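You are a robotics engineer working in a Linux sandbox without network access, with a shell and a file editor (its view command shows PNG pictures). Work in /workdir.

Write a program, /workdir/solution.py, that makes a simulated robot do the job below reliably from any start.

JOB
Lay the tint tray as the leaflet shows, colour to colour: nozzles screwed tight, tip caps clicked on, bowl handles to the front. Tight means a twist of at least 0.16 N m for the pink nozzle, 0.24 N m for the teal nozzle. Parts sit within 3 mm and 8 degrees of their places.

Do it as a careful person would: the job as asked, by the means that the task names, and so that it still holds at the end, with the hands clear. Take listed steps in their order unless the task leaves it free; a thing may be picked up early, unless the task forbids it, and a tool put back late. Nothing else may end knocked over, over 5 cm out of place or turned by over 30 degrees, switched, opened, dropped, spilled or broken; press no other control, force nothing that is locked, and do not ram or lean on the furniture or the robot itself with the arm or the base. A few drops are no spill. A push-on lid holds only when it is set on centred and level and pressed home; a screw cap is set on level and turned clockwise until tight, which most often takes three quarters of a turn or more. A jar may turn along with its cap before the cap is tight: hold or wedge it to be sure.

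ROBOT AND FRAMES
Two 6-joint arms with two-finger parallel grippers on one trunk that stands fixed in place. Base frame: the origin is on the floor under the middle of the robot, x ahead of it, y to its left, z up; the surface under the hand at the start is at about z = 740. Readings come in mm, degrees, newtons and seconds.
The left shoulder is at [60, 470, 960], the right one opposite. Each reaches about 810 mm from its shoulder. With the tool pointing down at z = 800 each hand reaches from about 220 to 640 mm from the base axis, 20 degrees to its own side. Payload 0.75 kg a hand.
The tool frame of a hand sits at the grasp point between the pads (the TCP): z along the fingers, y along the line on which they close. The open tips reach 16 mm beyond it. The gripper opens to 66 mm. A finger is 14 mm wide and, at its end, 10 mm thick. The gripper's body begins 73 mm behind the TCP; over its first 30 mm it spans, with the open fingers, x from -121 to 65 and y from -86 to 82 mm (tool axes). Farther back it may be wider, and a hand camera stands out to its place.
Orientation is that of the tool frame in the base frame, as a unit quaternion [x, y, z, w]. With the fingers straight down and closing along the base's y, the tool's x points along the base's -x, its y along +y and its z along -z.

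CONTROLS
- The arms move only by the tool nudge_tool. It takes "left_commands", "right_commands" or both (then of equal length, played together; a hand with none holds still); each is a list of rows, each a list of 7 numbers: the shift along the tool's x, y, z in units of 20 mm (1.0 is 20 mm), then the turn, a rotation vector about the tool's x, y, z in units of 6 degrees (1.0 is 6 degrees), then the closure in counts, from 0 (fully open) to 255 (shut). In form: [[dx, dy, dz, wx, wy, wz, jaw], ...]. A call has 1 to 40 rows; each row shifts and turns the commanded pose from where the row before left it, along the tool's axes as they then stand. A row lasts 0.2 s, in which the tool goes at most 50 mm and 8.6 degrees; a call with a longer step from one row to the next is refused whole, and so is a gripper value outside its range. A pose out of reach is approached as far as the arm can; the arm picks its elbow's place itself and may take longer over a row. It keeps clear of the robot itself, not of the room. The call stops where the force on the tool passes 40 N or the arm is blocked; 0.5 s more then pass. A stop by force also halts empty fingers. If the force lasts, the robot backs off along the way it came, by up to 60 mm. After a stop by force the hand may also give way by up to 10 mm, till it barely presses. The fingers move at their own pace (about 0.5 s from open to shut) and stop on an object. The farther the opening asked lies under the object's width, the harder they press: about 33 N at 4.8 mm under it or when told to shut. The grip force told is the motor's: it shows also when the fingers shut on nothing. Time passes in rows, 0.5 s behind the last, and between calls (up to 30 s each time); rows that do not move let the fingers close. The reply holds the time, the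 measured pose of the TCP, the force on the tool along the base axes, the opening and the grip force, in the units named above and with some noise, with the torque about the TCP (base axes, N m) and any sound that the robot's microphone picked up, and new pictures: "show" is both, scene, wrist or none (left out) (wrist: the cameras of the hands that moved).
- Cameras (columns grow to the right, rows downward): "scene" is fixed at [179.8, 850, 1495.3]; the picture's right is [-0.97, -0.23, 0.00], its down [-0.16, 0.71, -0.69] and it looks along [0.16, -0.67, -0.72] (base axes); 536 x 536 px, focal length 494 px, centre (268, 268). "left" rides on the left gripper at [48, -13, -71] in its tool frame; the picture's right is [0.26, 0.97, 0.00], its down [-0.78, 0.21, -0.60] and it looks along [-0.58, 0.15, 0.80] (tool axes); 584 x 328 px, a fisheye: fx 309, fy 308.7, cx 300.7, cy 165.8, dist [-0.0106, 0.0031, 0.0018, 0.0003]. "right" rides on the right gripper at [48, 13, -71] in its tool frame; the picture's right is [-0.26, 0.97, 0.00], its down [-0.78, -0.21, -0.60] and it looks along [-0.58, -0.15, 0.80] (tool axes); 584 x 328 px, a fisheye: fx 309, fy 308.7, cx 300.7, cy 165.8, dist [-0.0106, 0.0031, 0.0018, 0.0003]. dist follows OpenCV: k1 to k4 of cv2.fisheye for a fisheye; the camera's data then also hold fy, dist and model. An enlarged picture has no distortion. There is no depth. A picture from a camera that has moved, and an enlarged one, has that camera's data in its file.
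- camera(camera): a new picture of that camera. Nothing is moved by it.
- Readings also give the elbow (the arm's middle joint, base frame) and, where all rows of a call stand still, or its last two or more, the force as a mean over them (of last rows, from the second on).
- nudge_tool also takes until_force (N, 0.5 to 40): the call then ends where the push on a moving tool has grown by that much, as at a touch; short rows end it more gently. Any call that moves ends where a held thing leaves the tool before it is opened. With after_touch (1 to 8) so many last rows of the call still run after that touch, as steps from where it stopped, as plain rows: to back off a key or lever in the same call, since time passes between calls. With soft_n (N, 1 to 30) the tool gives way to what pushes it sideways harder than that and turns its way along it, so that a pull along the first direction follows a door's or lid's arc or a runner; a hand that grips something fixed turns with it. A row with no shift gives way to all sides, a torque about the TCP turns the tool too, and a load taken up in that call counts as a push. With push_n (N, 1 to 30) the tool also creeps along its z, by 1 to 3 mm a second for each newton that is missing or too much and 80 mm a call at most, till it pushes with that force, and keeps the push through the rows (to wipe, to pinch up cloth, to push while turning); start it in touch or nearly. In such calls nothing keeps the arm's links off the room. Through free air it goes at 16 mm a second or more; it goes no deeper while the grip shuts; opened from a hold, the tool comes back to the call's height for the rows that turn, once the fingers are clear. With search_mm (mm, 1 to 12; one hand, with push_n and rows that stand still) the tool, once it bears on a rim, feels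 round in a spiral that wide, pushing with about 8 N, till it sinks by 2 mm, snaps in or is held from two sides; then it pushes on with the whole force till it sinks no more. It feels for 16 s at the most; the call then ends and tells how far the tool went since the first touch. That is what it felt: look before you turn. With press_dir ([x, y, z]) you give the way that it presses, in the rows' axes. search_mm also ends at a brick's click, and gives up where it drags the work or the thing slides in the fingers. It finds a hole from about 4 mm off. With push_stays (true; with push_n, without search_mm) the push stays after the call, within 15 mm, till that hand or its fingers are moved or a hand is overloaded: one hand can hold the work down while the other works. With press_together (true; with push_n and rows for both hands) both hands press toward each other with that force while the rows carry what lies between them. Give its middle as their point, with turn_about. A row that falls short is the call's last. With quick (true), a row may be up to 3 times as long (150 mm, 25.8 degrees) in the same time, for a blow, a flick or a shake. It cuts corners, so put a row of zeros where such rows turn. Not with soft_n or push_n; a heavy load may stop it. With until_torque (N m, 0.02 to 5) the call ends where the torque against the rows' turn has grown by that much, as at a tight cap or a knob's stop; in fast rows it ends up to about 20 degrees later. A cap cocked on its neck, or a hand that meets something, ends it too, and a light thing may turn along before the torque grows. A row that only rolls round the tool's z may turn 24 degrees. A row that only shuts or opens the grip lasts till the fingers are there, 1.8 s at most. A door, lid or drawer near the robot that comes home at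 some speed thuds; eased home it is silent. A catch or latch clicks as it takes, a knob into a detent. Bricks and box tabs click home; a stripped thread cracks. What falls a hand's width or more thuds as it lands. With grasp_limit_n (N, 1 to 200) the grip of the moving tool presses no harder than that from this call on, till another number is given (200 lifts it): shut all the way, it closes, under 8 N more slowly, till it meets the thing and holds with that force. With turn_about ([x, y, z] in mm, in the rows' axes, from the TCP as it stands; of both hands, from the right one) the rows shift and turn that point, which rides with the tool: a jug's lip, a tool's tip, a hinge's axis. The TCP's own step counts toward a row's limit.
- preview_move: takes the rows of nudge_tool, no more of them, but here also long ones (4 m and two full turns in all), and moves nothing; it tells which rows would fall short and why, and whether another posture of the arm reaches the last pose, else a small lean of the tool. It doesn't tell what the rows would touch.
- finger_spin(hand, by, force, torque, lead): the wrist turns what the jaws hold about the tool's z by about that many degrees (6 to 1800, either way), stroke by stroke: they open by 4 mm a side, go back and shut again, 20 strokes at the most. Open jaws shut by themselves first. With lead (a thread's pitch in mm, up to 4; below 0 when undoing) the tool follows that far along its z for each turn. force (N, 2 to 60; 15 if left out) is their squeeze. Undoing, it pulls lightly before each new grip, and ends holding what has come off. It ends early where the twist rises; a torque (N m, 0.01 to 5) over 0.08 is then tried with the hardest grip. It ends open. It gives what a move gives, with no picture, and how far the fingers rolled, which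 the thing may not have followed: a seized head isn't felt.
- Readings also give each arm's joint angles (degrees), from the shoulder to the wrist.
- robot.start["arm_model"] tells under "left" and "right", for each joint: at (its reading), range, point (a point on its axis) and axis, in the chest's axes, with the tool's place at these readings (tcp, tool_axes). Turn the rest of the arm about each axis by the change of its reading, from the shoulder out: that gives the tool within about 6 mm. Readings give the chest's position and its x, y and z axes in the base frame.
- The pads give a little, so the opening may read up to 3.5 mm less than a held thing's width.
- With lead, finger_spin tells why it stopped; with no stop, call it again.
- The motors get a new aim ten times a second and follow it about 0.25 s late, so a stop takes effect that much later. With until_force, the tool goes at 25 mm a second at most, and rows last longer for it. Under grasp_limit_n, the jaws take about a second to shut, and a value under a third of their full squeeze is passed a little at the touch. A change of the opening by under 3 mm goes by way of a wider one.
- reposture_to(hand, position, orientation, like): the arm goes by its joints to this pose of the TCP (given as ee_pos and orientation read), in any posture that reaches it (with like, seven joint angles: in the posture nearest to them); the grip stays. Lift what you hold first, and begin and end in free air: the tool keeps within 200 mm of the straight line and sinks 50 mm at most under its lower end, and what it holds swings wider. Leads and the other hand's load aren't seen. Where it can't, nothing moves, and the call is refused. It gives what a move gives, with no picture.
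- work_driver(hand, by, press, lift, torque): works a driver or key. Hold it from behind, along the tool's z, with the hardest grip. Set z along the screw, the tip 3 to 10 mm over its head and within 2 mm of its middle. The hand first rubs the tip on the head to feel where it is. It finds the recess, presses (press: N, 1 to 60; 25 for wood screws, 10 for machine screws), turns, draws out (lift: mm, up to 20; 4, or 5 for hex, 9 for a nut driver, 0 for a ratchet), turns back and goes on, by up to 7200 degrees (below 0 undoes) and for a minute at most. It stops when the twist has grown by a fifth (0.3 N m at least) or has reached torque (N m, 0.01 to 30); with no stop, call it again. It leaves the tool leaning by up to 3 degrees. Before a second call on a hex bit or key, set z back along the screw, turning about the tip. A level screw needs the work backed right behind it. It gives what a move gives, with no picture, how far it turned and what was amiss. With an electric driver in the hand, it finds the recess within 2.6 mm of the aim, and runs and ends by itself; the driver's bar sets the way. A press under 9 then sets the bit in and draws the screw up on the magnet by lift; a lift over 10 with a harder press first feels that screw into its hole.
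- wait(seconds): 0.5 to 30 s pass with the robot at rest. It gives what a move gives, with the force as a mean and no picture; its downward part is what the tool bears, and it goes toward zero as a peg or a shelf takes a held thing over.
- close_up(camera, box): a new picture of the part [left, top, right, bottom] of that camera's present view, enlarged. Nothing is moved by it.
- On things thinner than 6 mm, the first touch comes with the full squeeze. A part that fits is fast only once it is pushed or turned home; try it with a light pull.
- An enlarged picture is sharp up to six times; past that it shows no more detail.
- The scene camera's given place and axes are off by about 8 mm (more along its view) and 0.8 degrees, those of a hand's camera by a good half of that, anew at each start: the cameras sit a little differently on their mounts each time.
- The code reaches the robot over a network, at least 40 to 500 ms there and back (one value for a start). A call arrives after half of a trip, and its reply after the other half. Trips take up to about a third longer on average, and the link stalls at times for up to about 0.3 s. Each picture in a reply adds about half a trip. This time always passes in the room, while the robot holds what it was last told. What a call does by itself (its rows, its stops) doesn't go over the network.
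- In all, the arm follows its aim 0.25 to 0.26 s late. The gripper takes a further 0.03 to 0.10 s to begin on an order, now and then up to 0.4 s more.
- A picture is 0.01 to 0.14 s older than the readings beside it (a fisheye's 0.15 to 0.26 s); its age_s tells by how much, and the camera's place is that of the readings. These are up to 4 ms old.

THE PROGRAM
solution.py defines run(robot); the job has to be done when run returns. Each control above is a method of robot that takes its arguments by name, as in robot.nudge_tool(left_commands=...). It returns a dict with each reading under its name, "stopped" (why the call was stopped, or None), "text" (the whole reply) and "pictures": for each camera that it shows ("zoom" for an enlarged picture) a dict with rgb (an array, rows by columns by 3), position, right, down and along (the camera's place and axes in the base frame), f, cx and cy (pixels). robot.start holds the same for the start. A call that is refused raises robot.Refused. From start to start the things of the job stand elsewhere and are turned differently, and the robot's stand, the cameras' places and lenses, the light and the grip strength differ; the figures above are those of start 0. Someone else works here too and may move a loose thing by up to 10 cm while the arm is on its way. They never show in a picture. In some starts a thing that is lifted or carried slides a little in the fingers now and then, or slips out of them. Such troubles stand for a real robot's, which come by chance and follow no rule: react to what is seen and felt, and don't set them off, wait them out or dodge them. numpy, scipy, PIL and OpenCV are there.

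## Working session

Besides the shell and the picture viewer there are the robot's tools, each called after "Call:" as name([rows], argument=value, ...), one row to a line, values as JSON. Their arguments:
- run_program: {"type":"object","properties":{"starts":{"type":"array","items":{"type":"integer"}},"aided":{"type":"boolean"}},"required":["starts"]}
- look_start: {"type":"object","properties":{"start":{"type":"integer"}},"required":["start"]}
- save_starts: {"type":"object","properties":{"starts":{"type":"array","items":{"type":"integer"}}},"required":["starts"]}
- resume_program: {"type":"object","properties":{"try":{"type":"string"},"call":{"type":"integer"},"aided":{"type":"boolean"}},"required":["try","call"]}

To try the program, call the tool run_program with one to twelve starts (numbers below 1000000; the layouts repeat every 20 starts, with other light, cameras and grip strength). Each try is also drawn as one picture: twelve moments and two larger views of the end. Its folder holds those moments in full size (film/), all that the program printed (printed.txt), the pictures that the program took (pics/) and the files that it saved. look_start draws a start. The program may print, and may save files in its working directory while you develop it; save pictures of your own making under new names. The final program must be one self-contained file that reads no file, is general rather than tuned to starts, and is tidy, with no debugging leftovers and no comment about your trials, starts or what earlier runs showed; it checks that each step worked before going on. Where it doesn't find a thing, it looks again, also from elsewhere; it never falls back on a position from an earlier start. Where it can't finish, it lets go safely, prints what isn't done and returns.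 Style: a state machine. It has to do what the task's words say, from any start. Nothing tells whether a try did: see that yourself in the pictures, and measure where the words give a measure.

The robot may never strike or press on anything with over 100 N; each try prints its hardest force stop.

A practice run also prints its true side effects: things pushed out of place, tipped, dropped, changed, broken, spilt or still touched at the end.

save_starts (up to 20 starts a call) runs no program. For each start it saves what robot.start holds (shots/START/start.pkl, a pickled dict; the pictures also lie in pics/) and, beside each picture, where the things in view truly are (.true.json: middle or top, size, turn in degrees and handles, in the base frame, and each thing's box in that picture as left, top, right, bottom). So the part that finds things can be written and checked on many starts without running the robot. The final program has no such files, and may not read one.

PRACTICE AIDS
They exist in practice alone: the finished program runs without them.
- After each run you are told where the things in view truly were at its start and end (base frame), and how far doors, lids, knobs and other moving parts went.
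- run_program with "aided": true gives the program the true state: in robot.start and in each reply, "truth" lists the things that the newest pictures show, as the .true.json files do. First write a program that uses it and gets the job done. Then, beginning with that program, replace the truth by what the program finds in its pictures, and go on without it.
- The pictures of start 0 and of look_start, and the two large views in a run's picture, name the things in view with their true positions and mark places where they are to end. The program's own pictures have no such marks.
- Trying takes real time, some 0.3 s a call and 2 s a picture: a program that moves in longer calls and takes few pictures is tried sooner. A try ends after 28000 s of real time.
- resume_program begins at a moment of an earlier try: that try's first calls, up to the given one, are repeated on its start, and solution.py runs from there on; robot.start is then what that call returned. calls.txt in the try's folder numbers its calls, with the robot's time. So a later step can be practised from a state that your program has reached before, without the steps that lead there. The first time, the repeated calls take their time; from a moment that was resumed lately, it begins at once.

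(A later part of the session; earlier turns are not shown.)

```bash
cd /workdir && cat src/j_skills.py src/l_job.py
```

```text
# ---------------------------------------------------------------- handling the parts

HOPS = ((0, 0), (1, 0), (-1, 0), (0, 0), (2, 0), (0, 1), (0, -1), (1, 1), (1, -1), (-1, 1), (-1, -1))
THREAD = 720.0
PITCH = 3.0
TIGHT = {PINK: 0.16, TEAL: 0.24}


class Hands:
    """The skills: each one checks its own work and raises Trouble where it did not work out."""

    def __init__(self, room, sight):
        self.room, self.sight = room, sight
        self.wary = True

    def park(self, arm):
        if np.abs(arm.q - arm.home).max() > 6:
            arm.travel(arm.home)

    def go(self, arm, pose, watch=None):
        q = posture(arm.side, pose, SLACK)
        if q is None:
            raise NoWay("the %s arm can't reach there" % arm.side)
        for other in self.room.arms:
            if other is not arm:
                self.park(other)
        arm.travel(q, watch)

    def go_down(self, arm, pose):
        """Goes to a pose among the things, after a look at those round it."""
        def watch():
            view = arm.look(np.r_[pose[:2, 3], TABLE + 30] + ring(200, 0))
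            if arm.load:
                self.check_grip(arm, view)
            for thing in self.room.things() if self.wary else ():
                loose = thing.grip is None and not thing.seated and thing is not self.room.rest
                if loose and norm(thing.centre() - pose[:3, 3]) < 260 and not self.sight.confirm(thing, [view]):
                    raise Moved("the %s is not where it was" % thing.name, thing)

        self.go(arm, pose, watch)

    def reach_for(self, arm, part, tool, gap):
        """Brings the open fingers round the part, to the pose that `tool` gives for where the part is seen."""
        planned = part.centre()

        def aim_anew(off):
            if not self.sight.refit(part, [arm.look(part.points())], off).good or norm(part.centre() - planned) > 12:
                raise Moved("the %s is not where it was" % part.name, part)

        arm.opening = gap
        self.go_down(arm, tool() @ shift(z=-BACK_OFF))
        aim_anew(3.0)
        arm.leaving_gap = gap
        arm.steer(tool() @ shift(z=-8), pace=14, across=2.0)
        aim_anew(1.5)
        arm.steer(tool())
        note('miss', arm.settle(tool(), along=1.2), DEV.pop('it', 0))

    def close_on(self, arm, part, grip, force):
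        arm.set_fingers(0.0, grasp_limit_n=force)
        note('gap', arm.gap)
        if not max(grip.width - 5, 0.6) < arm.gap < grip.width + 4:
            raise Trouble("the fingers did not close on the %s" % part.name)

    def withdraw(self, arm):
        """Lets go and backs off along the fingers."""
        arm.relax()
        arm.set_fingers(arm.leaving_gap)
        if arm.load:
            arm.load.grip = None
        arm.load = arm.leaving_gap = None
        arm.steer(arm.pose @ shift(z=-BACK_OFF), pace=16, across=2.5)

    def pick(self, part, leg):
        arm, grip = leg.arm, leg.grip

        def tool():
            return part.pose @ turn(z=leg.angle) @ grip.pose

        self.reach_for(arm, part, tool, grip.opening)
        self.close_on(arm, part, grip, 25.0)
        part.grip = invert(arm.pose) @ part.pose
        part.grip[1, 3] -= (invert(arm.pose) @ tool())[1, 3]
        if not part.seated and not part.propped:
            part.former_poses.append(part.pose)
        arm.load, arm.hold, part.balks = part, arm.gap, 0
        part.seated = part.fast = part.propped = False
        arm.steer(shift(z=leg.start.lift) @ arm.pose, pace=16, across=2.0)
        self.check_grip(arm, arm.look(part.points()))

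    def check_grip(self, arm, view):
        if not arm.holds():
            raise Trouble("the %s has slipped out of the fingers" % arm.load.name)
        self.sight.follow_grip(arm.load, view)

    def place(self, part, leg):
        """Carries the held part to the leg's end, sets it down there and lets go."""
        arm, kind, base = leg.arm, part.kind, leg.end.base
        place = leg.end.local @ turn(z=leg.spin)
        sink, aside, snaps = kind.sink if leg.end.socketed else 0.0, np.zeros(3), arm.snaps

        def tool(height):
            return shift(*aside) @ base.pose @ shift(z=height) @ place @ invert(part.grip)

        def make_sure():
            q = posture(arm.side, tool(0.0), SLACK)
            if q is None or self.room.space(arm, [base] * (base.kind is not None)).clearance(q, arm.gap) < -2.0:
                raise Trouble("the %s sits askew in the fingers" % part.name)

        def look():
            view = arm.look(np.r_[part.points(), part.points(base.pose @ place)], 110.0)
            self.check_grip(arm, view)
            return view

        def hover(height, off, missed):
            view = look()
            if off > 1 or base is self.room.tray:
                self.find_tray(arm, off)
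            self.sight.refit(base, [view], 0.5)
            if sink and (kind in (BRUSH, BOWL) or missed and base is self.room.tray):
                self.sight.cross_check(part, view, base.pose @ place)
            make_sure()
            arm.steer(tool(height), part.grip[:3, 3], pace=12)
            note('miss', arm.settle(tool(height), part.grip[:3, 3], across=off / 2), DEV.pop('it', 0))

        def beside():
            """Whether a brush, whose socket is narrow, is seen to have gone down outside it."""
            if kind is not BRUSH or not sink or not self.sight.cross_check(part, look(), base.pose @ place):
                return False
            return norm(carry(invert(base.pose @ place) @ part.pose, [0, 0, sink])[:2]) > 7.0

        make_sure()
        self.go_down(arm, tool(leg.end.lift))
        hover(sink + 10.0, 2.5, False)
        ray = unit((part.pose[:3, 3] - (arm.pose @ arm.mount)[:3, 3]) * [1, 1, 0])
        for misses, (ahead, left) in enumerate(HOPS):
            aside = (ray * (ahead + 0.4 * (kind is NOZZLE)) + np.cross(UP, ray) * left) * kind.play
            hover(sink + 4.0, 1.0, misses > 0)
            height = self.lower(arm, tool, sink)
            note('HOP', ahead, left, 'height', height)
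            if height < max(sink - 5.0, 4.0) and not beside():
                break
            arm.relax()
            arm.slide(shift(z=sink + 7.0 - height) @ arm.pose)
        else:
            raise Trouble("the %s does not go into its place" % part.name)
        if kind is CAP and sink:
            self.click_on(arm, snaps)
        self.withdraw(arm)
        part.pose, part.seated = base.pose @ shift(z=height * (kind is NOZZLE)) @ place, leg.end.socketed
        self.find_tray(arm, 1.5)
        if not self.sight.confirm(part, [arm.look(part.points())], 3.0 if not sink else 2.0 if kind is BRUSH else 1.0):
            raise Moved("the %s is not seen where it was put" % part.name, part)

    def sweep(self, brush, leg):
        """Swings the held brush so that its tail sweeps the leg's base along."""
        arm, part, swing = leg.arm, leg.end.base, leg.end.swing

        def tool(length, height=0.0):
            return shift(z=height) @ part.pose @ swing.by(length) @ leg.end.local @ turn(z=leg.spin) @ invert(brush.grip)

        def look(off):
            view = arm.look(np.r_[part.points(), brush.points()])
            self.check_grip(arm, view)
            if not self.sight.confirm(part, [view], off):
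                raise Moved("the %s is not where it should be" % part.name, part)

        self.go_down(arm, tool(-SWEEP_GAP, 90.0))
        for height in (leg.end.lift, 0.0):
            look(3.0)
            arm.steer(tool(-SWEEP_GAP, height), brush.grip[:3, 3], pace=10)
            note('miss', arm.settle(tool(-SWEEP_GAP, height), brush.grip[:3, 3], across=2.0), DEV.pop('it', 0))
        for length in np.r_[0.0:swing.length + 1:SWEEP_STEP, swing.length - SWEEP_GAP]:
            arm.steer(tool(length), brush.grip[:3, 3], pace=5, across=2.0, give=12.0)
            dev_sweep(arm, part, brush, length)
        part.pose = part.pose @ swing.by(swing.length)
        arm.steer(tool(-SWEEP_GAP, 90.0), brush.grip[:3, 3], pace=20, across=4.0, give=20.0)
        look(6.0)

    def draw_rest(self, arm, grip, angle, move):
        """Draws the brush rest over the table by the end of a bar, with the brushes on it."""
        room, riders = self.room, self.room.on_rest()
        hold = room.rest.pose @ turn(z=angle) @ grip.pose

        def tool():
            room.place_rest()
            return room.rest.pose @ turn(z=angle) @ grip.pose

        self.reach_for(arm, min(riders, key=lambda brush: norm(brush.centre() - hold[:3, 3])), tool, grip.opening)
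        self.close_on(arm, room.rest, grip, 25.0)
        arm.steer(shift(z=0.5) @ move @ arm.pose, pace=5, across=2.0, give=12.0)
        for thing in riders + [room.rest]:
            thing.pose = move @ thing.pose
        self.withdraw(arm)

    def lift_out(self, arm):
        """Lifts the held part straight up, out of whatever it may be in."""
        arm.relax()
        rise = min(arm.load.kind.sink + 12.0, CRUISE - arm.load.points()[:, 2].min())
        if rise > 0:
            arm.steer(shift(z=rise) @ arm.pose, pace=12, across=2.0)

    def give_up(self, arm):
        """Lets go of whatever the hand has, once that bears on something."""
        if arm.holds():
            arm.steer(shift(z=TABLE - arm.load.points()[:, 2].min()) @ arm.pose, pace=5.0, give=4.0)
        if arm.leaving_gap is not None:
            self.withdraw(arm)

    def find_tray(self, arm, off):
        """Brings the tray's pose up to date, where the hand camera has it in sight."""
        tray = self.room.tray
        if not self.sight.confirm(tray, [arm.look(carry(tray.pose, TRAY_CORNERS))], off):
            raise Moved("the tray is not where it was", tray)

    def click_on(self, arm, snaps):
        for force in (8.0, 14.0, 21.0, 28.0):
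            if arm.snaps == snaps:
                arm.press(-UP * force)
        if arm.snaps == snaps:
            raise Trouble("the %s does not click on" % arm.load.name)
        arm.load.fast = True

    def lower(self, arm, tool, sink):
        """Lets the held part down till it bears on something; returns how high over its place that is."""
        foot = arm.load.grip[:3, 3]
        if sink and arm.steer(tool(sink - 5.0), foot, pace=3.0, across=0.9, give=3.5) < 3.0 and sink > 16:
            arm.steer(tool(3.0), foot, pace=6.0, across=2.5, give=4.5)
        arm.push(-UP * 3.0)
        return -arm.miss(tool(0.0), foot)[2]

    def screw(self, nozzle):
        """Screws the nozzle down stroke by stroke, then tight, with the bottle tilted so that it wedges in its well."""
        plan = plan_screwing(self.room, nozzle)
        if plan is None:
            raise Trouble("no hand can turn the %s" % nozzle.name)
        arm, grip, angles, (wedge_angle, way) = plan
        note('SCREW', arm.side, NOZZLE.grips.index(grip), angles, wedge_angle, way)
        seat = self.room.seat_of(nozzle)[2, 3]

        def path(*stops):
            postures = postures_for(arm.side, np.array([screwing_pose(nozzle, grip, *stop) for stop in stops]))
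            if not within_range(postures, SLACK).all():
                raise Trouble("the %s arm can't turn so far" % arm.side)
            return list(postures)

        def regrip(start, end):
            arm.relax()
            arm.set_fingers(SCREWING_GAP)
            arm.follow(path(*[(angle,) for angle in np.linspace(start, end, int(abs(end - start) / 8) + 2)]))
            arm.settle(screwing_pose(nozzle, grip, end), across=1.0, along=1.5)
            self.close_on(arm, nozzle, grip, 200.0)

        self.reach_for(arm, nozzle, lambda: screwing_pose(nozzle, grip, angles[0]), SCREWING_GAP)
        self.close_on(arm, nozzle, grip, 200.0)
        span = angles[-1] - angles[0]
        count = int(1.05 * THREAD / span) + 1
        for stroke in range(count):
            nozzle.pose[2, 3] = max(seat, nozzle.pose[2, 3] - PITCH * span / 360)
            arm.follow(path(*[(angle,) for angle in np.linspace(angles[0], angles[-1], span // 7 + 1)]), arm.pressure(-UP * 8.0))
            dev_log(arm, nozzle, 'stroke')
            regrip(angles[-1], angles[0] if stroke < count - 1 else wedge_angle)
        firm, level = 0, 0
        for stroke in range(10):
            tilt, side, down = WEDGES[level]
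            extra = arm.pressure(carry(turn(z=way), [side, 0.0, -down]))
            arm.follow(path(*[(wedge_angle, part, way) for part in np.linspace(1, tilt, 8)]), extra)
            dev_log(arm, nozzle, 'wedged')
            before = arm.pose
            stopped = arm.twist(path(*[(wedge_angle + more, tilt, way) for more in range(2, WEDGE_TURN + 1, 2)]), extra, TIGHT[nozzle.colour] + 0.08)
            went = norm(turn_of(arm.pose @ invert(before)))
            dev_log(arm, nozzle, 'twisted', level, stopped, went)
            arm.follow(path(*[(wedge_angle + went, part, way) for part in np.linspace(tilt, 0, 6)]), arm.pressure(-UP * 5.0))
            firm, level = firm + stopped, min(level + (not stopped and stroke > 0), len(WEDGES) - 1)
            if firm == 2:
                break
            regrip(wedge_angle + went, wedge_angle)
        nozzle.fast = firm == 2
        self.withdraw(arm)
        self.find_tray(arm, 2.5)
        self.sight.refit(nozzle, [arm.look(nozzle.points())], 1.0)
        note('screwed', firm, nozzle.pose[2, 3] - self.room.seat_of(nozzle)[2, 3])
        if not nozzle.fast:
            raise Trouble("the %s does not get tight" % nozzle.name)
# ---------------------------------------------------------------- the job

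PATIENCE = 12
SPIN_LIMIT = 5.5


class Job:
    """The state machine: each state is a method that returns the next one. Trouble leads to `recover`."""

    def __init__(self, robot):
        self.robot, self.room = robot, Room()
        self.room.arms = [Arm(robot, side, self.room) for side in ("left", "right")]
        self.sight = Sight(robot, self.room)
        self.hands = Hands(self.room, self.sight)
        self.scout = Scout(self.room, self.sight, self.hands)
        self.part = self.leg = self.trouble_spot = None
        self.ready = self.reviewed = False
        self.unweighed = [part for part in self.room.parts if part.kind is BRUSH]
        self.borrowed, self.draws = set(), 3
        self.tries, self.troubles, self.strays, self.searches = (collections.Counter() for _ in range(4))

    def run(self, state):
        while state:
            note('STATE', state.__name__, self.part and self.part.name)
            try:
                state = state()
            except (Trouble, self.robot.Refused) as trouble:
                note('TROUBLE', trouble)
                print("Trouble:", trouble)
                self.blame(trouble, state)
                state = self.recover if sum(self.troubles.values()) < 2 * PATIENCE else self.finish

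    def blame(self, trouble, state):
        """Notes where the trouble was, and holds it against the grip that led to it."""
        self.troubles[self.part] += 1
        thing = trouble.thing if isinstance(trouble, Moved) else self.part
        if thing is not None and thing.pose is not None and state != self.recover:
            self.trouble_spot = thing.centre()
        if isinstance(trouble, Moved) and thing.kind and not thing.seated and thing.grip is None:
            self.strays[thing] += 1
            if self.strays[thing] % 2 == 0:
                self.room.forget(thing)
        if state in (self.pick, self.place, self.sweep) and not (isinstance(trouble, Moved) and self.troubles[self.part] < 2):
            self.part.penalties[self.leg.arm, self.leg.grip] += 1.0
            self.part.balks += state == self.place

    def get_ready(self):
        room, scout = self.room, self.scout
        for arm in room.arms:
            arm.take_over()
            arm.sightings.clear()
        scout.find_tray()
        room.corner = room.tray.pose[:2, 3] - [170, 300]
        scout.calibrate(room.arms[0])
        scout.find_corner()
        scout.calibrate(room.arms[1])
        self.hands.park(room.arms[1])
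        self.sight.place_scene_camera()
        scout.survey()
        self.ready = True
        return self.choose

    def choose(self):
        """Takes up the first part of the leaflet that is not done."""
        room = self.room
        checkpoint(self, 'choose')
        room.place_rest()
        open_parts = [part for part in room.parts if not part.done and self.tries[part] < PATIENCE]
        self.hands.wary = self.troubles[self.part] < 3
        for arm in room.arms:
            if arm.load:
                self.part = arm.load
                return self.plan
        for part in open_parts:
            if part.pose is None and self.searches[part] < 2:
                self.part = part
                return self.search
        if self.unweighed:
            self.part = self.unweighed[0]
            return self.plan
        for kind in LEAFLET:
            parts = [part for part in open_parts if part.kind is kind and part.pose is not None
                     and (room.base_of(part).done or room.base_of(part) is room.tray)]
            if parts:
                self.part = self.part if self.part in parts else best_first(room, parts)
                return self.screw if kind is NOZZLE and self.part.seated else self.plan
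        return self.finish if self.reviewed else self.review

    def search(self):
        """Searches for a part that is lost. One that is not found is searched for again once another has been moved."""
        part, scout = self.part, self.scout
        self.searches[part] += 1
        self.tries[part] += 1
        for look in (functools.partial(scout.look_closer, part), scout.survey, functools.partial(scout.look_closer, part),
                     lambda: scout.look_again(self.room.tray.centre())):
            if part.pose is None:
                look()
        return self.choose

    def plan(self):
        """Settles on the next carrying of the part."""
        room, part = self.room, self.part
        way, held = [], part.grip is not None
        early = part in self.unweighed or part in self.borrowed and held
        if self.draws and part in room.on_rest() and Planner(room, part).ease_at(part.pose) >= HARD:
            return self.draw
        if early:
            way = plan_ahead(room, part) if part.pose is not None and self.tries[part] < PATIENCE / 2 else []
            if not way and not held:
                self.unweighed.remove(part)
                return self.choose
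        elif self.tries[part] < PATIENCE:
            way = Planner(room, part).way_to_place()
            if not way and not held and not part.seated and part.kind in ROUND and part.pose[2, 2] > 0.9:
                return self.fetch
            if self.borrowed and not held:
                self.unweighed, self.borrowed = list(self.borrowed), set()
                return self.choose
        if held and not way:
            way = Planner(room, part, due=not early).way_down()
        self.take_on(way, 0.5 if early else 1.0)
        return self.place if held else self.pick

    def take_on(self, way, effort):
        self.tries[self.part] += effort if way else PATIENCE / 2
        note('PLAN', self.part.name, [(l.arm.side, (self.part.kind.grips + BRUSH.grips * bool(way[-1].end.swing) + [l.grip]).index(l.grip), l.angle, round(float(l.cost), 1), 'F' if l.end.final else l.end.local[:3, 3].round()) for l in way])
        if not way:
            raise Trouble("there is no way to carry the %s" % self.part.name)
        self.leg = way[0]

    def draw(self):
        """Draws the brush rest a little nearer, since a brush lies on it beyond easy reach."""
        room, plan = self.room, plan_drawing(self.room, self.part)
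        note('DRAW', plan and (plan[0].side, BAR_GRIPS.index(plan[1]), plan[2], plan[3][:3, 3]))
        self.draws -= 1
        if plan:
            self.hands.draw_rest(*plan)
            self.draws, self.unweighed = 0, room.on_rest()
            self.scout.look_again(room.rest.centre())
        return self.choose

    def fetch(self):
        """Borrows a brush to sweep the part, which no hand can take, nearer."""
        brush, way = plan_sweep(self.room, self.part)
        self.take_on(way, 1.0)
        self.part = brush
        self.borrowed.add(brush)
        return self.pick

    def pick(self):
        self.hands.pick(self.part, self.leg)
        return self.sweep if self.leg.end.swing else self.place

    def sweep(self):
        self.hands.sweep(self.part, self.leg)
        return self.choose

    def place(self):
        self.hands.place(self.part, self.leg)
        self.judge([self.part])
        self.searches -= collections.Counter(self.room.parts)
        note('placed', self.part.name, self.part.done, self.room.spin_error(self.part))
        return self.choose

    def screw(self):
        self.tries[self.part] += 2
        self.hands.screw(self.part)
        self.judge([self.part])
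        return self.choose

    def recover(self):
        """Gets the hands out of what went wrong, and looks at the place anew."""
        room = self.room
        for arm in room.arms:
            if arm.holds() and not arm.load.fast:
                self.hands.lift_out(arm)
            elif arm.leaving_gap is not None:
                if arm.load:
                    room.forget(arm.load)
                    arm.load = None
                self.hands.withdraw(arm)
        if not self.ready:
            return self.get_ready
        if self.trouble_spot is not None:
            spot, self.trouble_spot = self.trouble_spot, None
            self.scout.look_again(spot)
        self.judge(room.parts)
        return self.choose

    def judge(self, parts):
        """Tells whether these parts are done: nozzles and caps by how they felt, the others by their poses."""
        for part in parts:
            there = part.seated and norm(part.pose[:3, 3] - self.room.seat_of(part)[:3, 3]) < 6.0
            if part.kind in (NOZZLE, CAP):
                part.done = part.seated and part.fast
            else:
                part.done = there and abs(self.room.spin_error(part)) < SPIN_LIMIT + 1.5 * part.done

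    def review(self):
        """Looks at the whole tray once more."""
        before = [part.done for part in self.room.parts]
        self.scout.look_again(self.room.tray.centre())
        self.judge(self.room.parts)
        note('review', [(part.name, round(self.room.spin_error(part), 1)) for part in self.room.parts if part.seated and part.kind not in ROUND])
        self.reviewed = before == [part.done for part in self.room.parts]
        return self.choose

    def put_by(self, arm):
        """Sets down, wherever there is room, a part that can't be brought to its place."""
        if arm.holds() and not arm.load.fast:
            for leg in Planner(self.room, arm.load).way_down()[:1]:
                self.hands.place(arm.load, leg)

    def finish(self):
        for arm in sorted(self.room.arms, key=lambda arm: arm.load is None):
            for action in (self.put_by, self.hands.give_up, self.hands.park):
                with contextlib.suppress(Trouble, self.robot.Refused):
                    action(arm)
        left = [part.name for part in self.room.parts if not part.done]
        print("Not done: " + ", ".join(left) if left else "The tray is laid.")


def run(robot):
    job = Job(robot)
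    job.run(job.get_ready)
```

```bash
cd /workdir && cat src/g_arm.py src/d_parts.py
```

```text
# ---------------------------------------------------------------- ways through the room

CRUISE = TABLE + 135.0
SLACK = 3.0
STRETCHED = 50.0


class Trouble(Exception):
    """A step did not work out as it should."""


class NoWay(Trouble):
    """An arm can't get to where it is wanted; it has not moved."""


class Moved(Trouble):
    """A thing is not where it was seen last."""

    def __init__(self, text, thing):
        super().__init__(text)
        self.thing = thing


def stride(a, b):
    """How far apart two poses of the tool are; a degree counts as 5 mm."""
    way = step_of(invert(a) @ b)
    return max(norm(way[:3]), 5.0 * norm(way[3:]))


def joint_line(side, a, b):
    count = int(max(np.abs(b - a) * [9, 10, 8, 5, 5, 5]) / 16) + 1
    return [a + (b - a) * (i + 1) / count for i in range(count)]


def tool_line(side, a, b):
    """The postures along the straight line between two poses; None if one is out of reach."""
    count = int(stride(a, b) / 12) + 1
    path = postures_for(side, np.array([blend(a, b, i / count) for i in range(count + 1)]))
    return list(path[1:]) if within_range(path, SLACK).all() and np.abs(np.diff(path, axis=0)).max() < 20 else None


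def paced(side, path, pace):
    """Postures one row apart along a path, setting off and arriving gently."""
    poses = [forward(side, q) for q in path]
    run = np.cumsum([0.0] + [stride(a, b) + 1e-6 for a, b in zip(poses, poses[1:])])
    marks = [0.0]
    while marks[-1] < run[-1]:
        marks.append(marks[-1] + min(pace, 6 + 0.7 * marks[-1], 4 + 0.4 * (run[-1] - marks[-1])))
    return list(np.stack([np.interp(marks[1:], run, column) for column in np.transpose(path)], axis=1))


class Router:
    """Finds one arm's way: up from between the things, over them, and down again."""

    def __init__(self, room, arm, alone=False):
        self.side, self.space, self.load = arm.side, room.space(arm, alone=alone), arm.load
        self.gap = arm.gap if arm.load else arm.opening
        self.solids = arm.load and Solids(arm.load.pieces, [0.0] * len(arm.load.pieces), arm.load.grip)
        self.points = np.concatenate([one.points for one in (hand_solids(arm.side, OPEN), self.solids) if one])
        self.level = arm.load is not None and arm.load.kind is BOTTLE and arm.load.pose[2, 2] > 0.9

    def lowest(self, q):
        pose = forward(self.side, q)
        return (self.points @ pose[2, :3]).min() + pose[2, 3]

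    def clearance(self, q):
        return self.space.clearance(q, self.gap, self.solids)

    def passes(self, path, margin, height=0.0):
        path = path[len(path) // 2::-1] + path[len(path) // 2 + 1:]
        if self.level and any((forward(self.side, q) @ self.load.grip)[2, 2] < 0.93 for q in path):
            return False
        return all(self.lowest(q) >= height for q in path) and all(self.clearance(q) >= margin for q in path)

    def climb(self, q):
        pose, rise = forward(self.side, q), CRUISE - self.lowest(q)
        inward = unit(np.r_[(SHOULDER[self.side] - pose[:3, 3])[:2], 0.0])
        margin, best = min(self.clearance(q), 12.0) - 1.0, [q]

        def merit(path):
            return self.lowest(path[-1]) - 2.0 * max(0.0, STRETCHED - path[-1][2])

        for slant in (0 * inward, 0.4 * inward, -0.7 * pose[:3, 2], inward, -0.5 * inward, 2 * inward):
            way = UP + slant * [1, 1, 0]
            for share in (1.0, 0.6, 0.3) if rise > 2 else ():
                path = tool_line(self.side, pose, shift(*way * rise * share) @ pose)
                if path and merit(path) > merit(best) + 5 and self.passes(path, margin):
                    best = [q] + path
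        return best

    def stopovers(self, a, b):
        """Postures high over the table by way of which the arm may get from a to b."""
        chance, poses = np.random.default_rng(0), [forward(self.side, q) for q in (a, b)]
        for count in range(1500):
            place = blend(*poses, chance.random())[:3, 3] + (chance.normal(size=3) + [0, 0, 0.5]) * min(30 + count, 150)
            turned = turn(z=chance.uniform(-180, 180)) @ poses[count % 2] if count % 3 else blend(*poses, chance.random())
            q = posture(self.side, frame(turned[:3, :3], place))
            if q is not None:
                yield q

    def cruise(self, a, b):
        margin = min(self.clearance(a), self.clearance(b), 22.0) - 1.0
        height = min(self.lowest(a), self.lowest(b), CRUISE) - 12.0

        def link(a, b):
            lines = (joint_line(self.side, a, b), tool_line(self.side, forward(self.side, a), forward(self.side, b)))
            return next(([a] + line for line in lines if line and self.passes(line, margin, height)), None)

        direct = link(a, b)
        if direct:
            return [direct]
        outs, ins = [], []
        for via in itertools.islice((q for q in self.stopovers(a, b) if self.passes([q], margin, height)), 120):
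            out, back = link(a, via), link(via, b)
            if out and back:
                return [out, back]
            pairs = [(out, other) for other in ins[-4:] if out] + [(other, back) for other in outs[-4:] if back]
            for first, last in pairs:
                middle = link(first[-1], last[0])
                if middle:
                    return [first, middle, last]
            outs, ins = outs + [out] * bool(out), ins + [back] * bool(back)
        raise NoWay("the %s arm finds no free way" % self.side)

    def way(self, start, goal):
        """The paths up and over, and the path down."""
        up, down = self.climb(start), self.climb(goal)[::-1]
        return [up] + self.cruise(up[-1], down[0]), [down]


# ---------------------------------------------------------------- the arms

#                   waist, shoulder, elbow, forearm, wrist, roll
EFFORT = np.array([0.3, 0.6, 0.42, 0.2, 0.2, 0.1])
TRIM_LIMIT = np.array([0.15, 0.5, 0.4, 0.25, 0.3, 0.2])
STIFFNESS = np.radians([160.0, 250.0, 400.0, 100.0, 100.0, 22.0])
HOMES = {"left": pointing((90, 700, 1080), 60), "right": pointing((60, -190, 1080), 90)}


def usual_lag(side, q):
    """How far from its command friction and weight leave each joint: when it came rising, and when falling."""
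    _, wrist, pose = links(side, q)
    reach = norm((wrist + 100 * pose[:3, 2] - SHOULDER[side])[:2]) / 500
    return np.array([[-0.16, 0.68 * reach - 0.38, 0.0, -0.12, -0.15, -0.12], [0.16, 2.45 * reach, 0.75, 0.12, 0.28, 0.12]])


def weighting(axis, across, along):
    """Scales a miss of the tool by its tolerances across and along an axis."""
    lengthwise, weight = np.outer(axis, axis), np.eye(6) * 0.8
    weight[:3, :3] = (np.eye(3) - lengthwise) / across + lengthwise / along
    return weight


class Arm:
    """One arm. Poses and joint angles are true ones: the readings plus the calibrated offsets.

    Friction lets a joint rest anywhere in a band round its command. The edges of that band, the
    usual lags plus a `trim` felt on the way, are added to the commands in advance.
    """

    def __init__(self, robot, side, room):
        self.robot, self.side, self.room = robot, side, room
        self.lens = View(robot.start["pictures"][side])
        self.offset = np.zeros(6)
        self.trim = np.zeros((2, 6))
        self.sightings = []
        self.opening, self.snaps = OPEN, 0
        self.load, self.hold = None, 0.0
        self.leaving_gap = None
        self.read(robot.start)
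        self.given_mount = self.mount = invert(self.reading) @ self.lens.given
        self.command = self.reading
        self.home = posture(side, HOMES[side])

    def read(self, reply):
        side, way = self.side, 1 if self.side == "left" else -1
        self.reading = frame(Rotation.from_quat(reply[side + "_orientation"]).as_matrix(), reply[side + "_ee_pos"])
        self.joints = np.delete(reply[side + "_joint angles"], 2) * [-way, 1, 1, way, 1, way]
        self.gap = reply[side + "_finger_gap"]
        self.force, self.torque = np.array(reply[side + "_contact_force"]), np.array(reply[side + "_ft_torque"])
        self.snaps += "snap" in reply["text"]
        self._stands_at(self.reading)

    def _stands_at(self, reading):
        """Takes the joint angles that best suit both their own coarse readings and that of the tool's pose."""
        rough, weight = forward(self.side, self.joints), np.array([12.0] * 3 + [16.0] * 3)
        miss = np.r_[reading[:3, 3] - rough[:3, 3], turn_of(reading @ invert(rough))]
        rows = np.r_[jacobian(self.side, self.joints) * weight[:, None], np.eye(6) * 15.0]
        self.angles = self.joints + np.linalg.lstsq(rows, np.r_[miss * weight, np.zeros(6)], rcond=None)[0]
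        if self.load:
            self.load.pose = self.pose @ self.load.grip

    @property
    def q(self):
        return self.angles + self.offset

    @property
    def pose(self):
        return forward(self.side, self.q)

    @property
    def aimed(self):
        aimed = postures_for(self.side, self.command)
        return self.aim(self.q, 0.0) if np.isnan(aimed).any() else aimed

    def holds(self):
        """Whether the fingers still have the load between them."""
        return self.load is not None and self.gap > 0.45 * self.hold

    def aim(self, q, push):
        """The command for resting at q, leaning into each joint's friction by `push` (-1 to 1)."""
        rising, falling = usual_lag(self.side, q) + self.trim
        return q - self.offset - (rising + falling) / 2 + (falling - rising) / 2 * push

    def pressure(self, force):
        """What to add to the command for the tool to press with this force."""
        return jacobian(self.side, self.q)[:3].T @ np.degrees(force) / 1000 / STIFFNESS

    def take_over(self):
        """Gives the arm a command that is known exactly, where it stands."""
        self.command = forward(self.side, self.aim(self.q, 0.0))
        place, turned = self.command[:3, 3], Rotation.from_matrix(self.command[:3, :3]).as_quat()
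        with contextlib.suppress(self.robot.Refused):
            self.read(self.robot.reposture_to(hand=self.side, position=place.tolist(), orientation=turned.tolist()))

    def _play(self, goals, options):
        """Plays rows through these commanded poses; returns why they were stopped, if they were.

        The robot takes a row to 0.1 mm and 0.01 degrees.
        """
        rows, poses, pose, fell_short = [], [], self.command, False
        jaw = int(round(np.clip(255 * (1 - self.opening / OPEN), 0, 255)))
        for goal in goals:
            count = int(stride(pose, goal) / 42) + 1
            for target in [blend(pose, goal, (i + 1) / count) for i in range(count)]:
                way = step_of(invert(pose) @ target)
                way = np.r_[way[:3].round(1), way[3:].round(2)]
                rows.append(np.r_[way[:3] / 20, way[3:] / 6].tolist() + [jaw])
                pose = pose @ step(way)
                poses.append(pose)
        for first in range(0, len(rows), 40):
            reply = self.robot.nudge_tool(**{self.side + "_commands": rows[first:first + 40]}, **options)
            self.command = poses[first:first + 40][-1]
            self.read(reply)
            if reply["stopped"]:
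                return reply["stopped"]
            fell_short |= "out of reach" in reply["text"]
        if fell_short:
            self.take_over()
        return None

    def send(self, goals, **options):
        """As _play. A stretched arm takes its own friction for a large force, so it may go on after a stop."""
        for _ in range(4):
            stopped = self._play(goals, options)
            if not stopped:
                return
            self.take_over()
            if self.q[2] > STRETCHED or "force" not in stopped:
                break
            goals = goals[int(np.argmin([stride(self.command, goal) for goal in goals])):]
        raise Trouble("the %s arm was stopped: %s" % (self.side, stopped))

    def drive(self, aims):
        self.send([forward(self.side, aim) for aim in aims])

    def set_fingers(self, opening, **options):
        self.opening = opening
        self.send([self.command] * 3, **options)

    def relax(self):
        """Takes the command back to where the tool presses on nothing."""
        self.trim *= 0.0
        self.drive([self.aim(self.q, 0.0)] * 2)

    def aims_along(self, path, extra):
        self.trim *= 0.0
        middle, aims = self.aim(self.q, 0.0), []
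        push = np.clip((self.aimed - extra - middle) / (self.aim(self.q, 1.0) - middle), -1, 1)
        for q, change in zip(path, np.diff(np.r_[[self.q], path], axis=0)):
            push = np.clip(push + change / 0.12, -1, 1)
            aims.append(self.aim(q, push) + extra)
        return aims + [aims[-1]] * 2

    def follow(self, path, extra=0.0):
        """Moves through the postures in `path`, one row each; `extra` is added to the commands."""
        self.drive(self.aims_along(path, extra))

    def travel(self, goal, watch=None):
        """Goes to this posture, keeping clear of everything; `watch` is called before the way down."""
        over, down = Router(self.room, self).way(self.q, goal)
        for paths, then in ((over, watch), (down, None)) if watch else ((over + down, None),):
            rows = [q for path in paths if len(path) > 1 for q in paced(self.side, path, 38.0)]
            if rows:
                self.follow(rows)
            if then:
                then()

    def slide(self, goal, pace=15.0, extra=0.0):
        """Goes to this pose along a straight line."""
        path = tool_line(self.side, self.pose, goal)
        if path is None:
            raise Trouble("the %s arm can't reach along its line" % self.side)
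        self.follow(paced(self.side, [self.q] + path, pace), extra)

    def miss(self, goal, point):
        return np.r_[carry(goal, point) - carry(self.pose, point), turn_of(goal @ invert(self.pose))]

    def correct(self, goal, point, weight):
        """One step toward the goal, by the joints with little friction and those that need not turn round."""
        before, aimed, miss = self.q, self.aimed, weight @ self.miss(goal, point)
        slope = jacobian(self.side, before)
        slope[:3] += np.cross(np.radians(slope[3:]).T, self.pose[:3, :3] @ point).T
        slack = np.zeros(6)
        for _ in range(3):
            effort = np.diag(EFFORT + 2.5 * slack) / max(1.0, norm(miss) / 6)
            change = np.linalg.lstsq(np.r_[weight @ slope, effort], np.r_[miss, np.zeros(6)], rcond=None)[0]
            slack = np.maximum(slack, np.sign(change) * (self.aim(before, np.sign(change)) - aimed))
        way = np.sign(change) * (np.abs(change) * np.linalg.norm(weight @ slope, axis=0) > 0.2)
        self.drive([np.where(way == 0, aimed, self.aim(before + change, way))] * 2)
        self.trim += 0.3 * (self.q - before - change) * [way > 0, way < 0]
        self.trim = np.clip(self.trim, -TRIM_LIMIT, TRIM_LIMIT)
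        DEV['it'] = DEV.get('it', 0) + 1

    def settle(self, goal, point=(0, 0, 0), axis=UP, across=0.7, along=2.0, tries=8):
        """Works the tool's `point` onto its place at the pose `goal`; returns by how much it still misses."""
        weight = weighting(axis, across, along)
        for _ in range(tries):
            miss = self.miss(goal, point)
            if norm((weight @ miss)[:3]) < 1.0 and norm(miss[3:]) < 1.5:
                break
            self.correct(goal, point, weight)
        return self.miss(goal, point)[:3]

    def steer(self, goal, point=(0, 0, 0), pace=8.0, across=1.2, give=6.0):
        """Goes toward this pose in short, corrected steps, or till it trails them by `give`; returns the way left."""
        start = self.pose
        way = carry(goal, point) - carry(start, point)
        count, axis = int(norm(way) / pace) + 1, unit(way)
        for i in range(count):
            target = blend(start, goal, (i + 1) / count)
            for _ in range(3):
                self.correct(target, point, weighting(axis, across, 2.0))
                miss = self.miss(target, point)[:3]
                bearing = miss @ axis > 1.5 and axis[2] < -0.9 and self.force[2] > 16.0
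                if bearing or norm(np.cross(miss, axis)) < across and miss @ axis < give:
                    break
            if bearing or miss @ axis > give:
                break
        return float(self.miss(goal, point)[:3] @ axis)

    def push(self, force):
        """Lets the robot feel its way along this force till it presses with it."""
        way = self.command[:3, :3].T @ unit(force)
        self._play([self.command] * 10, {"push_n": norm(force), "press_dir": way.tolist()})
        note('pushed', self.force, self.pose[:3, 3])
        self.take_over()

    def press(self, force):
        """Leans on what the tool bears on with about this force, without wandering sideways."""
        extra = self.pressure(force)
        if self._play([forward(self.side, self.aim(self.q, np.clip(extra / 0.3, -1, 1)) + extra)] * 3, {}):
            self.take_over()
        note('pressed', force, self.force, self.pose[:3, 3])

    def twist(self, path, extra, torque):
        """As follow, but only till the torque against it has grown by so much; tells whether it has."""
        stopped = self._play([forward(self.side, aim) for aim in self.aims_along(path, extra)], {"until_torque": torque})
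        if stopped:
            self.take_over()
        return bool(stopped) and "torque" in stopped

    def camera_at(self, pose):
        """The hand camera's plain view as it would stand at this pose of the tool."""
        self.lens.pose = pose @ self.mount
        return self.lens

    def look(self, points, span=120.0, doubt=0.7):
        """An undistorted picture around these points, at least `span` wide there."""
        box = self.camera_at(self.pose).box_around(points, span)
        view = View(self.robot.close_up(camera=self.side, box=box)["pictures"]["zoom"])
        self._stands_at(view.given @ invert(self.given_mount))
        view.pose, view.doubt = self.pose @ self.mount, doubt
        view.fingers = patches(view, self.pose, hand_shape(self.side, self.gap)[:2], 1.5 * view.scale_at(self.pose[:3, 3]))
        return view
# ---------------------------------------------------------------- the parts and the ways to hold them

OPEN = 66.0
ALL_ROUND = tuple(range(0, 360, 15))
EITHER_WAY = (0, 180)


class Grip:
    """A way to hold a part: the tool's pose in the part's frame, to be turned about its axis by one of `angles`."""

    def __init__(self, pose, width, angles, cost, room=16.0):
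        self.pose, self.width, self.angles, self.cost = pose, width, angles, cost
        self.opening = min(OPEN, width + room)


def grips_across(height, past, width, leans, angles=ALL_ROUND, cost=0.0, pad=4.0, room=16.0):
    """Grips across the part's axis at this height, the tips reaching `past` it and coming with so much `room`.

    A lean of 0 is from the top; above 0 the camera is on the side of the part's foot.
    """
    return [Grip(pointing((0, 0, height), 0, lean) @ shift(-pad, 0, past - FINGERTIP), width, angles,
                 cost + min(abs(lean), 90) / 90, room) for lean in leans]


def rim_grips():
    wall = shift(51.0, 0, 42.5)
    return [Grip(wall @ turn(y=tilt) @ pointing((0, 0, 0), yaw, lean) @ shift(-0.5, 0, -8), 3.0, ALL_ROUND[3:-2], abs(lean) / 60)
            for tilt in (16,) for yaw in (90, -90) for lean in (-15, 0, 15, 30)]


def lying(height, pitch=0.0, at=0.0):
    """The pose of a part on its side, head along x, with the point `at` on its axis `height` over the ground."""
    return shift(z=height) @ turn(y=90 + pitch) @ shift(z=-at)


@dataclasses.dataclass(eq=False)
class Kind:
    """What the pink and the teal part of one kind share."""

    name: str
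    shape: object
    grips: list
    period: int  # the least turn about its axis after which it is the same
    spin: float  # its turn in its place
    sink: float  # how deep it goes into or onto its place
    play: float  # by how much it may miss its place and still go in
    rests: list  # the poses in which it stays on level ground
    perch: object = None  # the pose in which it lies across a bowl's ring


UPRIGHT = np.eye(4)
SIDELONG = (55, 65, 75, 90, 105, 120, 135, -60, -75, -90, -105, -120, -135)
ASKEW = (0, 15, 165)
ROLLED = (0, 10, 20, 30, 40, 140, 150, 160, 170)
BOTTLE = Kind("bottle", bottle_shape,
              grips_across(72, 11, 44, (0, 15, 30, 45) + SIDELONG) + grips_across(72, 11, 44, (-15,), cost=0.6)
              + grips_across(107, 7, 23, (45, 55, 60, 65, 70, 75, 80, -60, -75), (0, 5, 10), 2.0),
              15, 0, 25, 2.5, [UPRIGHT, lying(22, at=60)])
NOZZLE = Kind("nozzle", nozzle_shape,
              grips_across(10.5, 8, 31, (-15, 0, 15, 30), pad=2.5) + grips_across(11.5, 6, 31, (40, 50), cost=0.3)
              + grips_across(9, 7, 31, SIDELONG, cost=0.6),
              15, 0, 14, 1.0, [UPRIGHT, lying(15.5, at=15), lying(15.5, 23, at=17)])
CAP = Kind("tip cap", cap_shape,
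           grips_across(11, 7, 12, (-15, 0, 15, 30, 40, 50)) + grips_across(9, 5, 12, (135, 150, 165), cost=0.6)
           + grips_across(10, 3.5, 12, (65, 75, 90, 105, 120, -60, -75, -90, -120), cost=0.6)
           + grips_across(10, 2.0, 12, (55, 65, 80, 100, 125, 135, -55, -65, -80, -100, -125, -135), cost=1.8, room=10),
           15, 0, 12, 1.5, [UPRIGHT, lying(6, at=9), shift(z=18) @ turn(x=180)])
TUBE = Kind("tube", tube_shape,
            grips_across(52, 7, 28, SIDELONG, EITHER_WAY, 0.1) + grips_across(66, 6, 30, SIDELONG[:4], EITHER_WAY, 0.2)
            + grips_across(45, 3.5, 27, SIDELONG, ASKEW, 0.7) + grips_across(98, 10, 34, (0, 15, 30, 45), EITHER_WAY)
            + grips_across(11, 4, 18, (60, 75, 90, 105, 120, -60, -75, -90, -105, -120), cost=1.0)
            + grips_across(11, 2.5, 18, (60, 70, 80, 90, 105, 120, -60, -75, -90, -105, -120), cost=1.8, room=11)
            + grips_across(45, 2.5, 27, SIDELONG, ROLLED[::2] + (30, 150), 1.8, room=11),
            180, 90, 18, 1.8, [lying(10.3, 5, at=60)], lying(8.6, 6.4, at=60))
BRUSH = Kind("brush", brush_shape,
             grips_across(96, 6.5, 6.7, SIDELONG[:7], cost=0.6) + grips_across(96, 6.5, 6.7, SIDELONG[7:])
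             + grips_across(96, 6.5, 6.7, (-50,), (0, 15, 30, 150, 165))
             + grips_across(157, 8, 39, (0, 15, 30), EITHER_WAY) + grips_across(157, 4, 39, (40, 50, -45, -55), EITHER_WAY, 0.3)
             + grips_across(120, 6.5, 11.5, SIDELONG[:7], EITHER_WAY, 0.9) + grips_across(120, 6.5, 11.5, SIDELONG[7:], EITHER_WAY, 0.3)
             + grips_across(96, 1.8, 6.7, (60, 75, 90, -60, -75), EITHER_WAY, 1.3)
             + grips_across(96, 4, 6.7, (60, 70, 80, 90, -50, -60, -70), ROLLED, 1.5, room=11)
             + grips_across(40, 6.5, 6.7, SIDELONG, ASKEW, 1.0),
             180, 0, 45, 2.0, [lying(13.5, at=107), lying(3.4, at=107)], lying(3.4, at=107))
BOWL = Kind("bowl", bowl_shape, rim_grips(), 360, 180, 11, 2.5, [UPRIGHT])
ROUND = (BOTTLE, NOZZLE, CAP)
LEAFLET = (BOTTLE, NOZZLE, CAP, TUBE, BRUSH, BOWL)


class Thing:
    """A thing and where it is believed to be; `grip` is its pose in the frame of the tool that holds it.

    It is `seated` in a socket or on a part, `fast` once screwed tight or clicked on, `propped` where it
    lies on an edge. `penalties` count against the grips that have failed on it, `balks` against the one
    it is held in.
    """

    def __init__(self, name, pieces, kind=None, colour=PLAIN):
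        self.name, self.pieces, self.kind, self.colour = name, pieces, kind, colour
        self.skin = np.concatenate([piece.skin(5.0) for piece in pieces])
        self.middle = (self.skin.min(axis=0) + self.skin.max(axis=0)) / 2
        self.pose = self.grip = None
        self.former_poses = []
        self.seated = self.fast = self.propped = self.done = False
        self.penalties = collections.Counter()
        self.balks = 0

    def points(self, pose=None):
        return carry(self.pose if pose is None else pose, self.skin)

    def centre(self):
        return carry(self.pose, self.middle)
```

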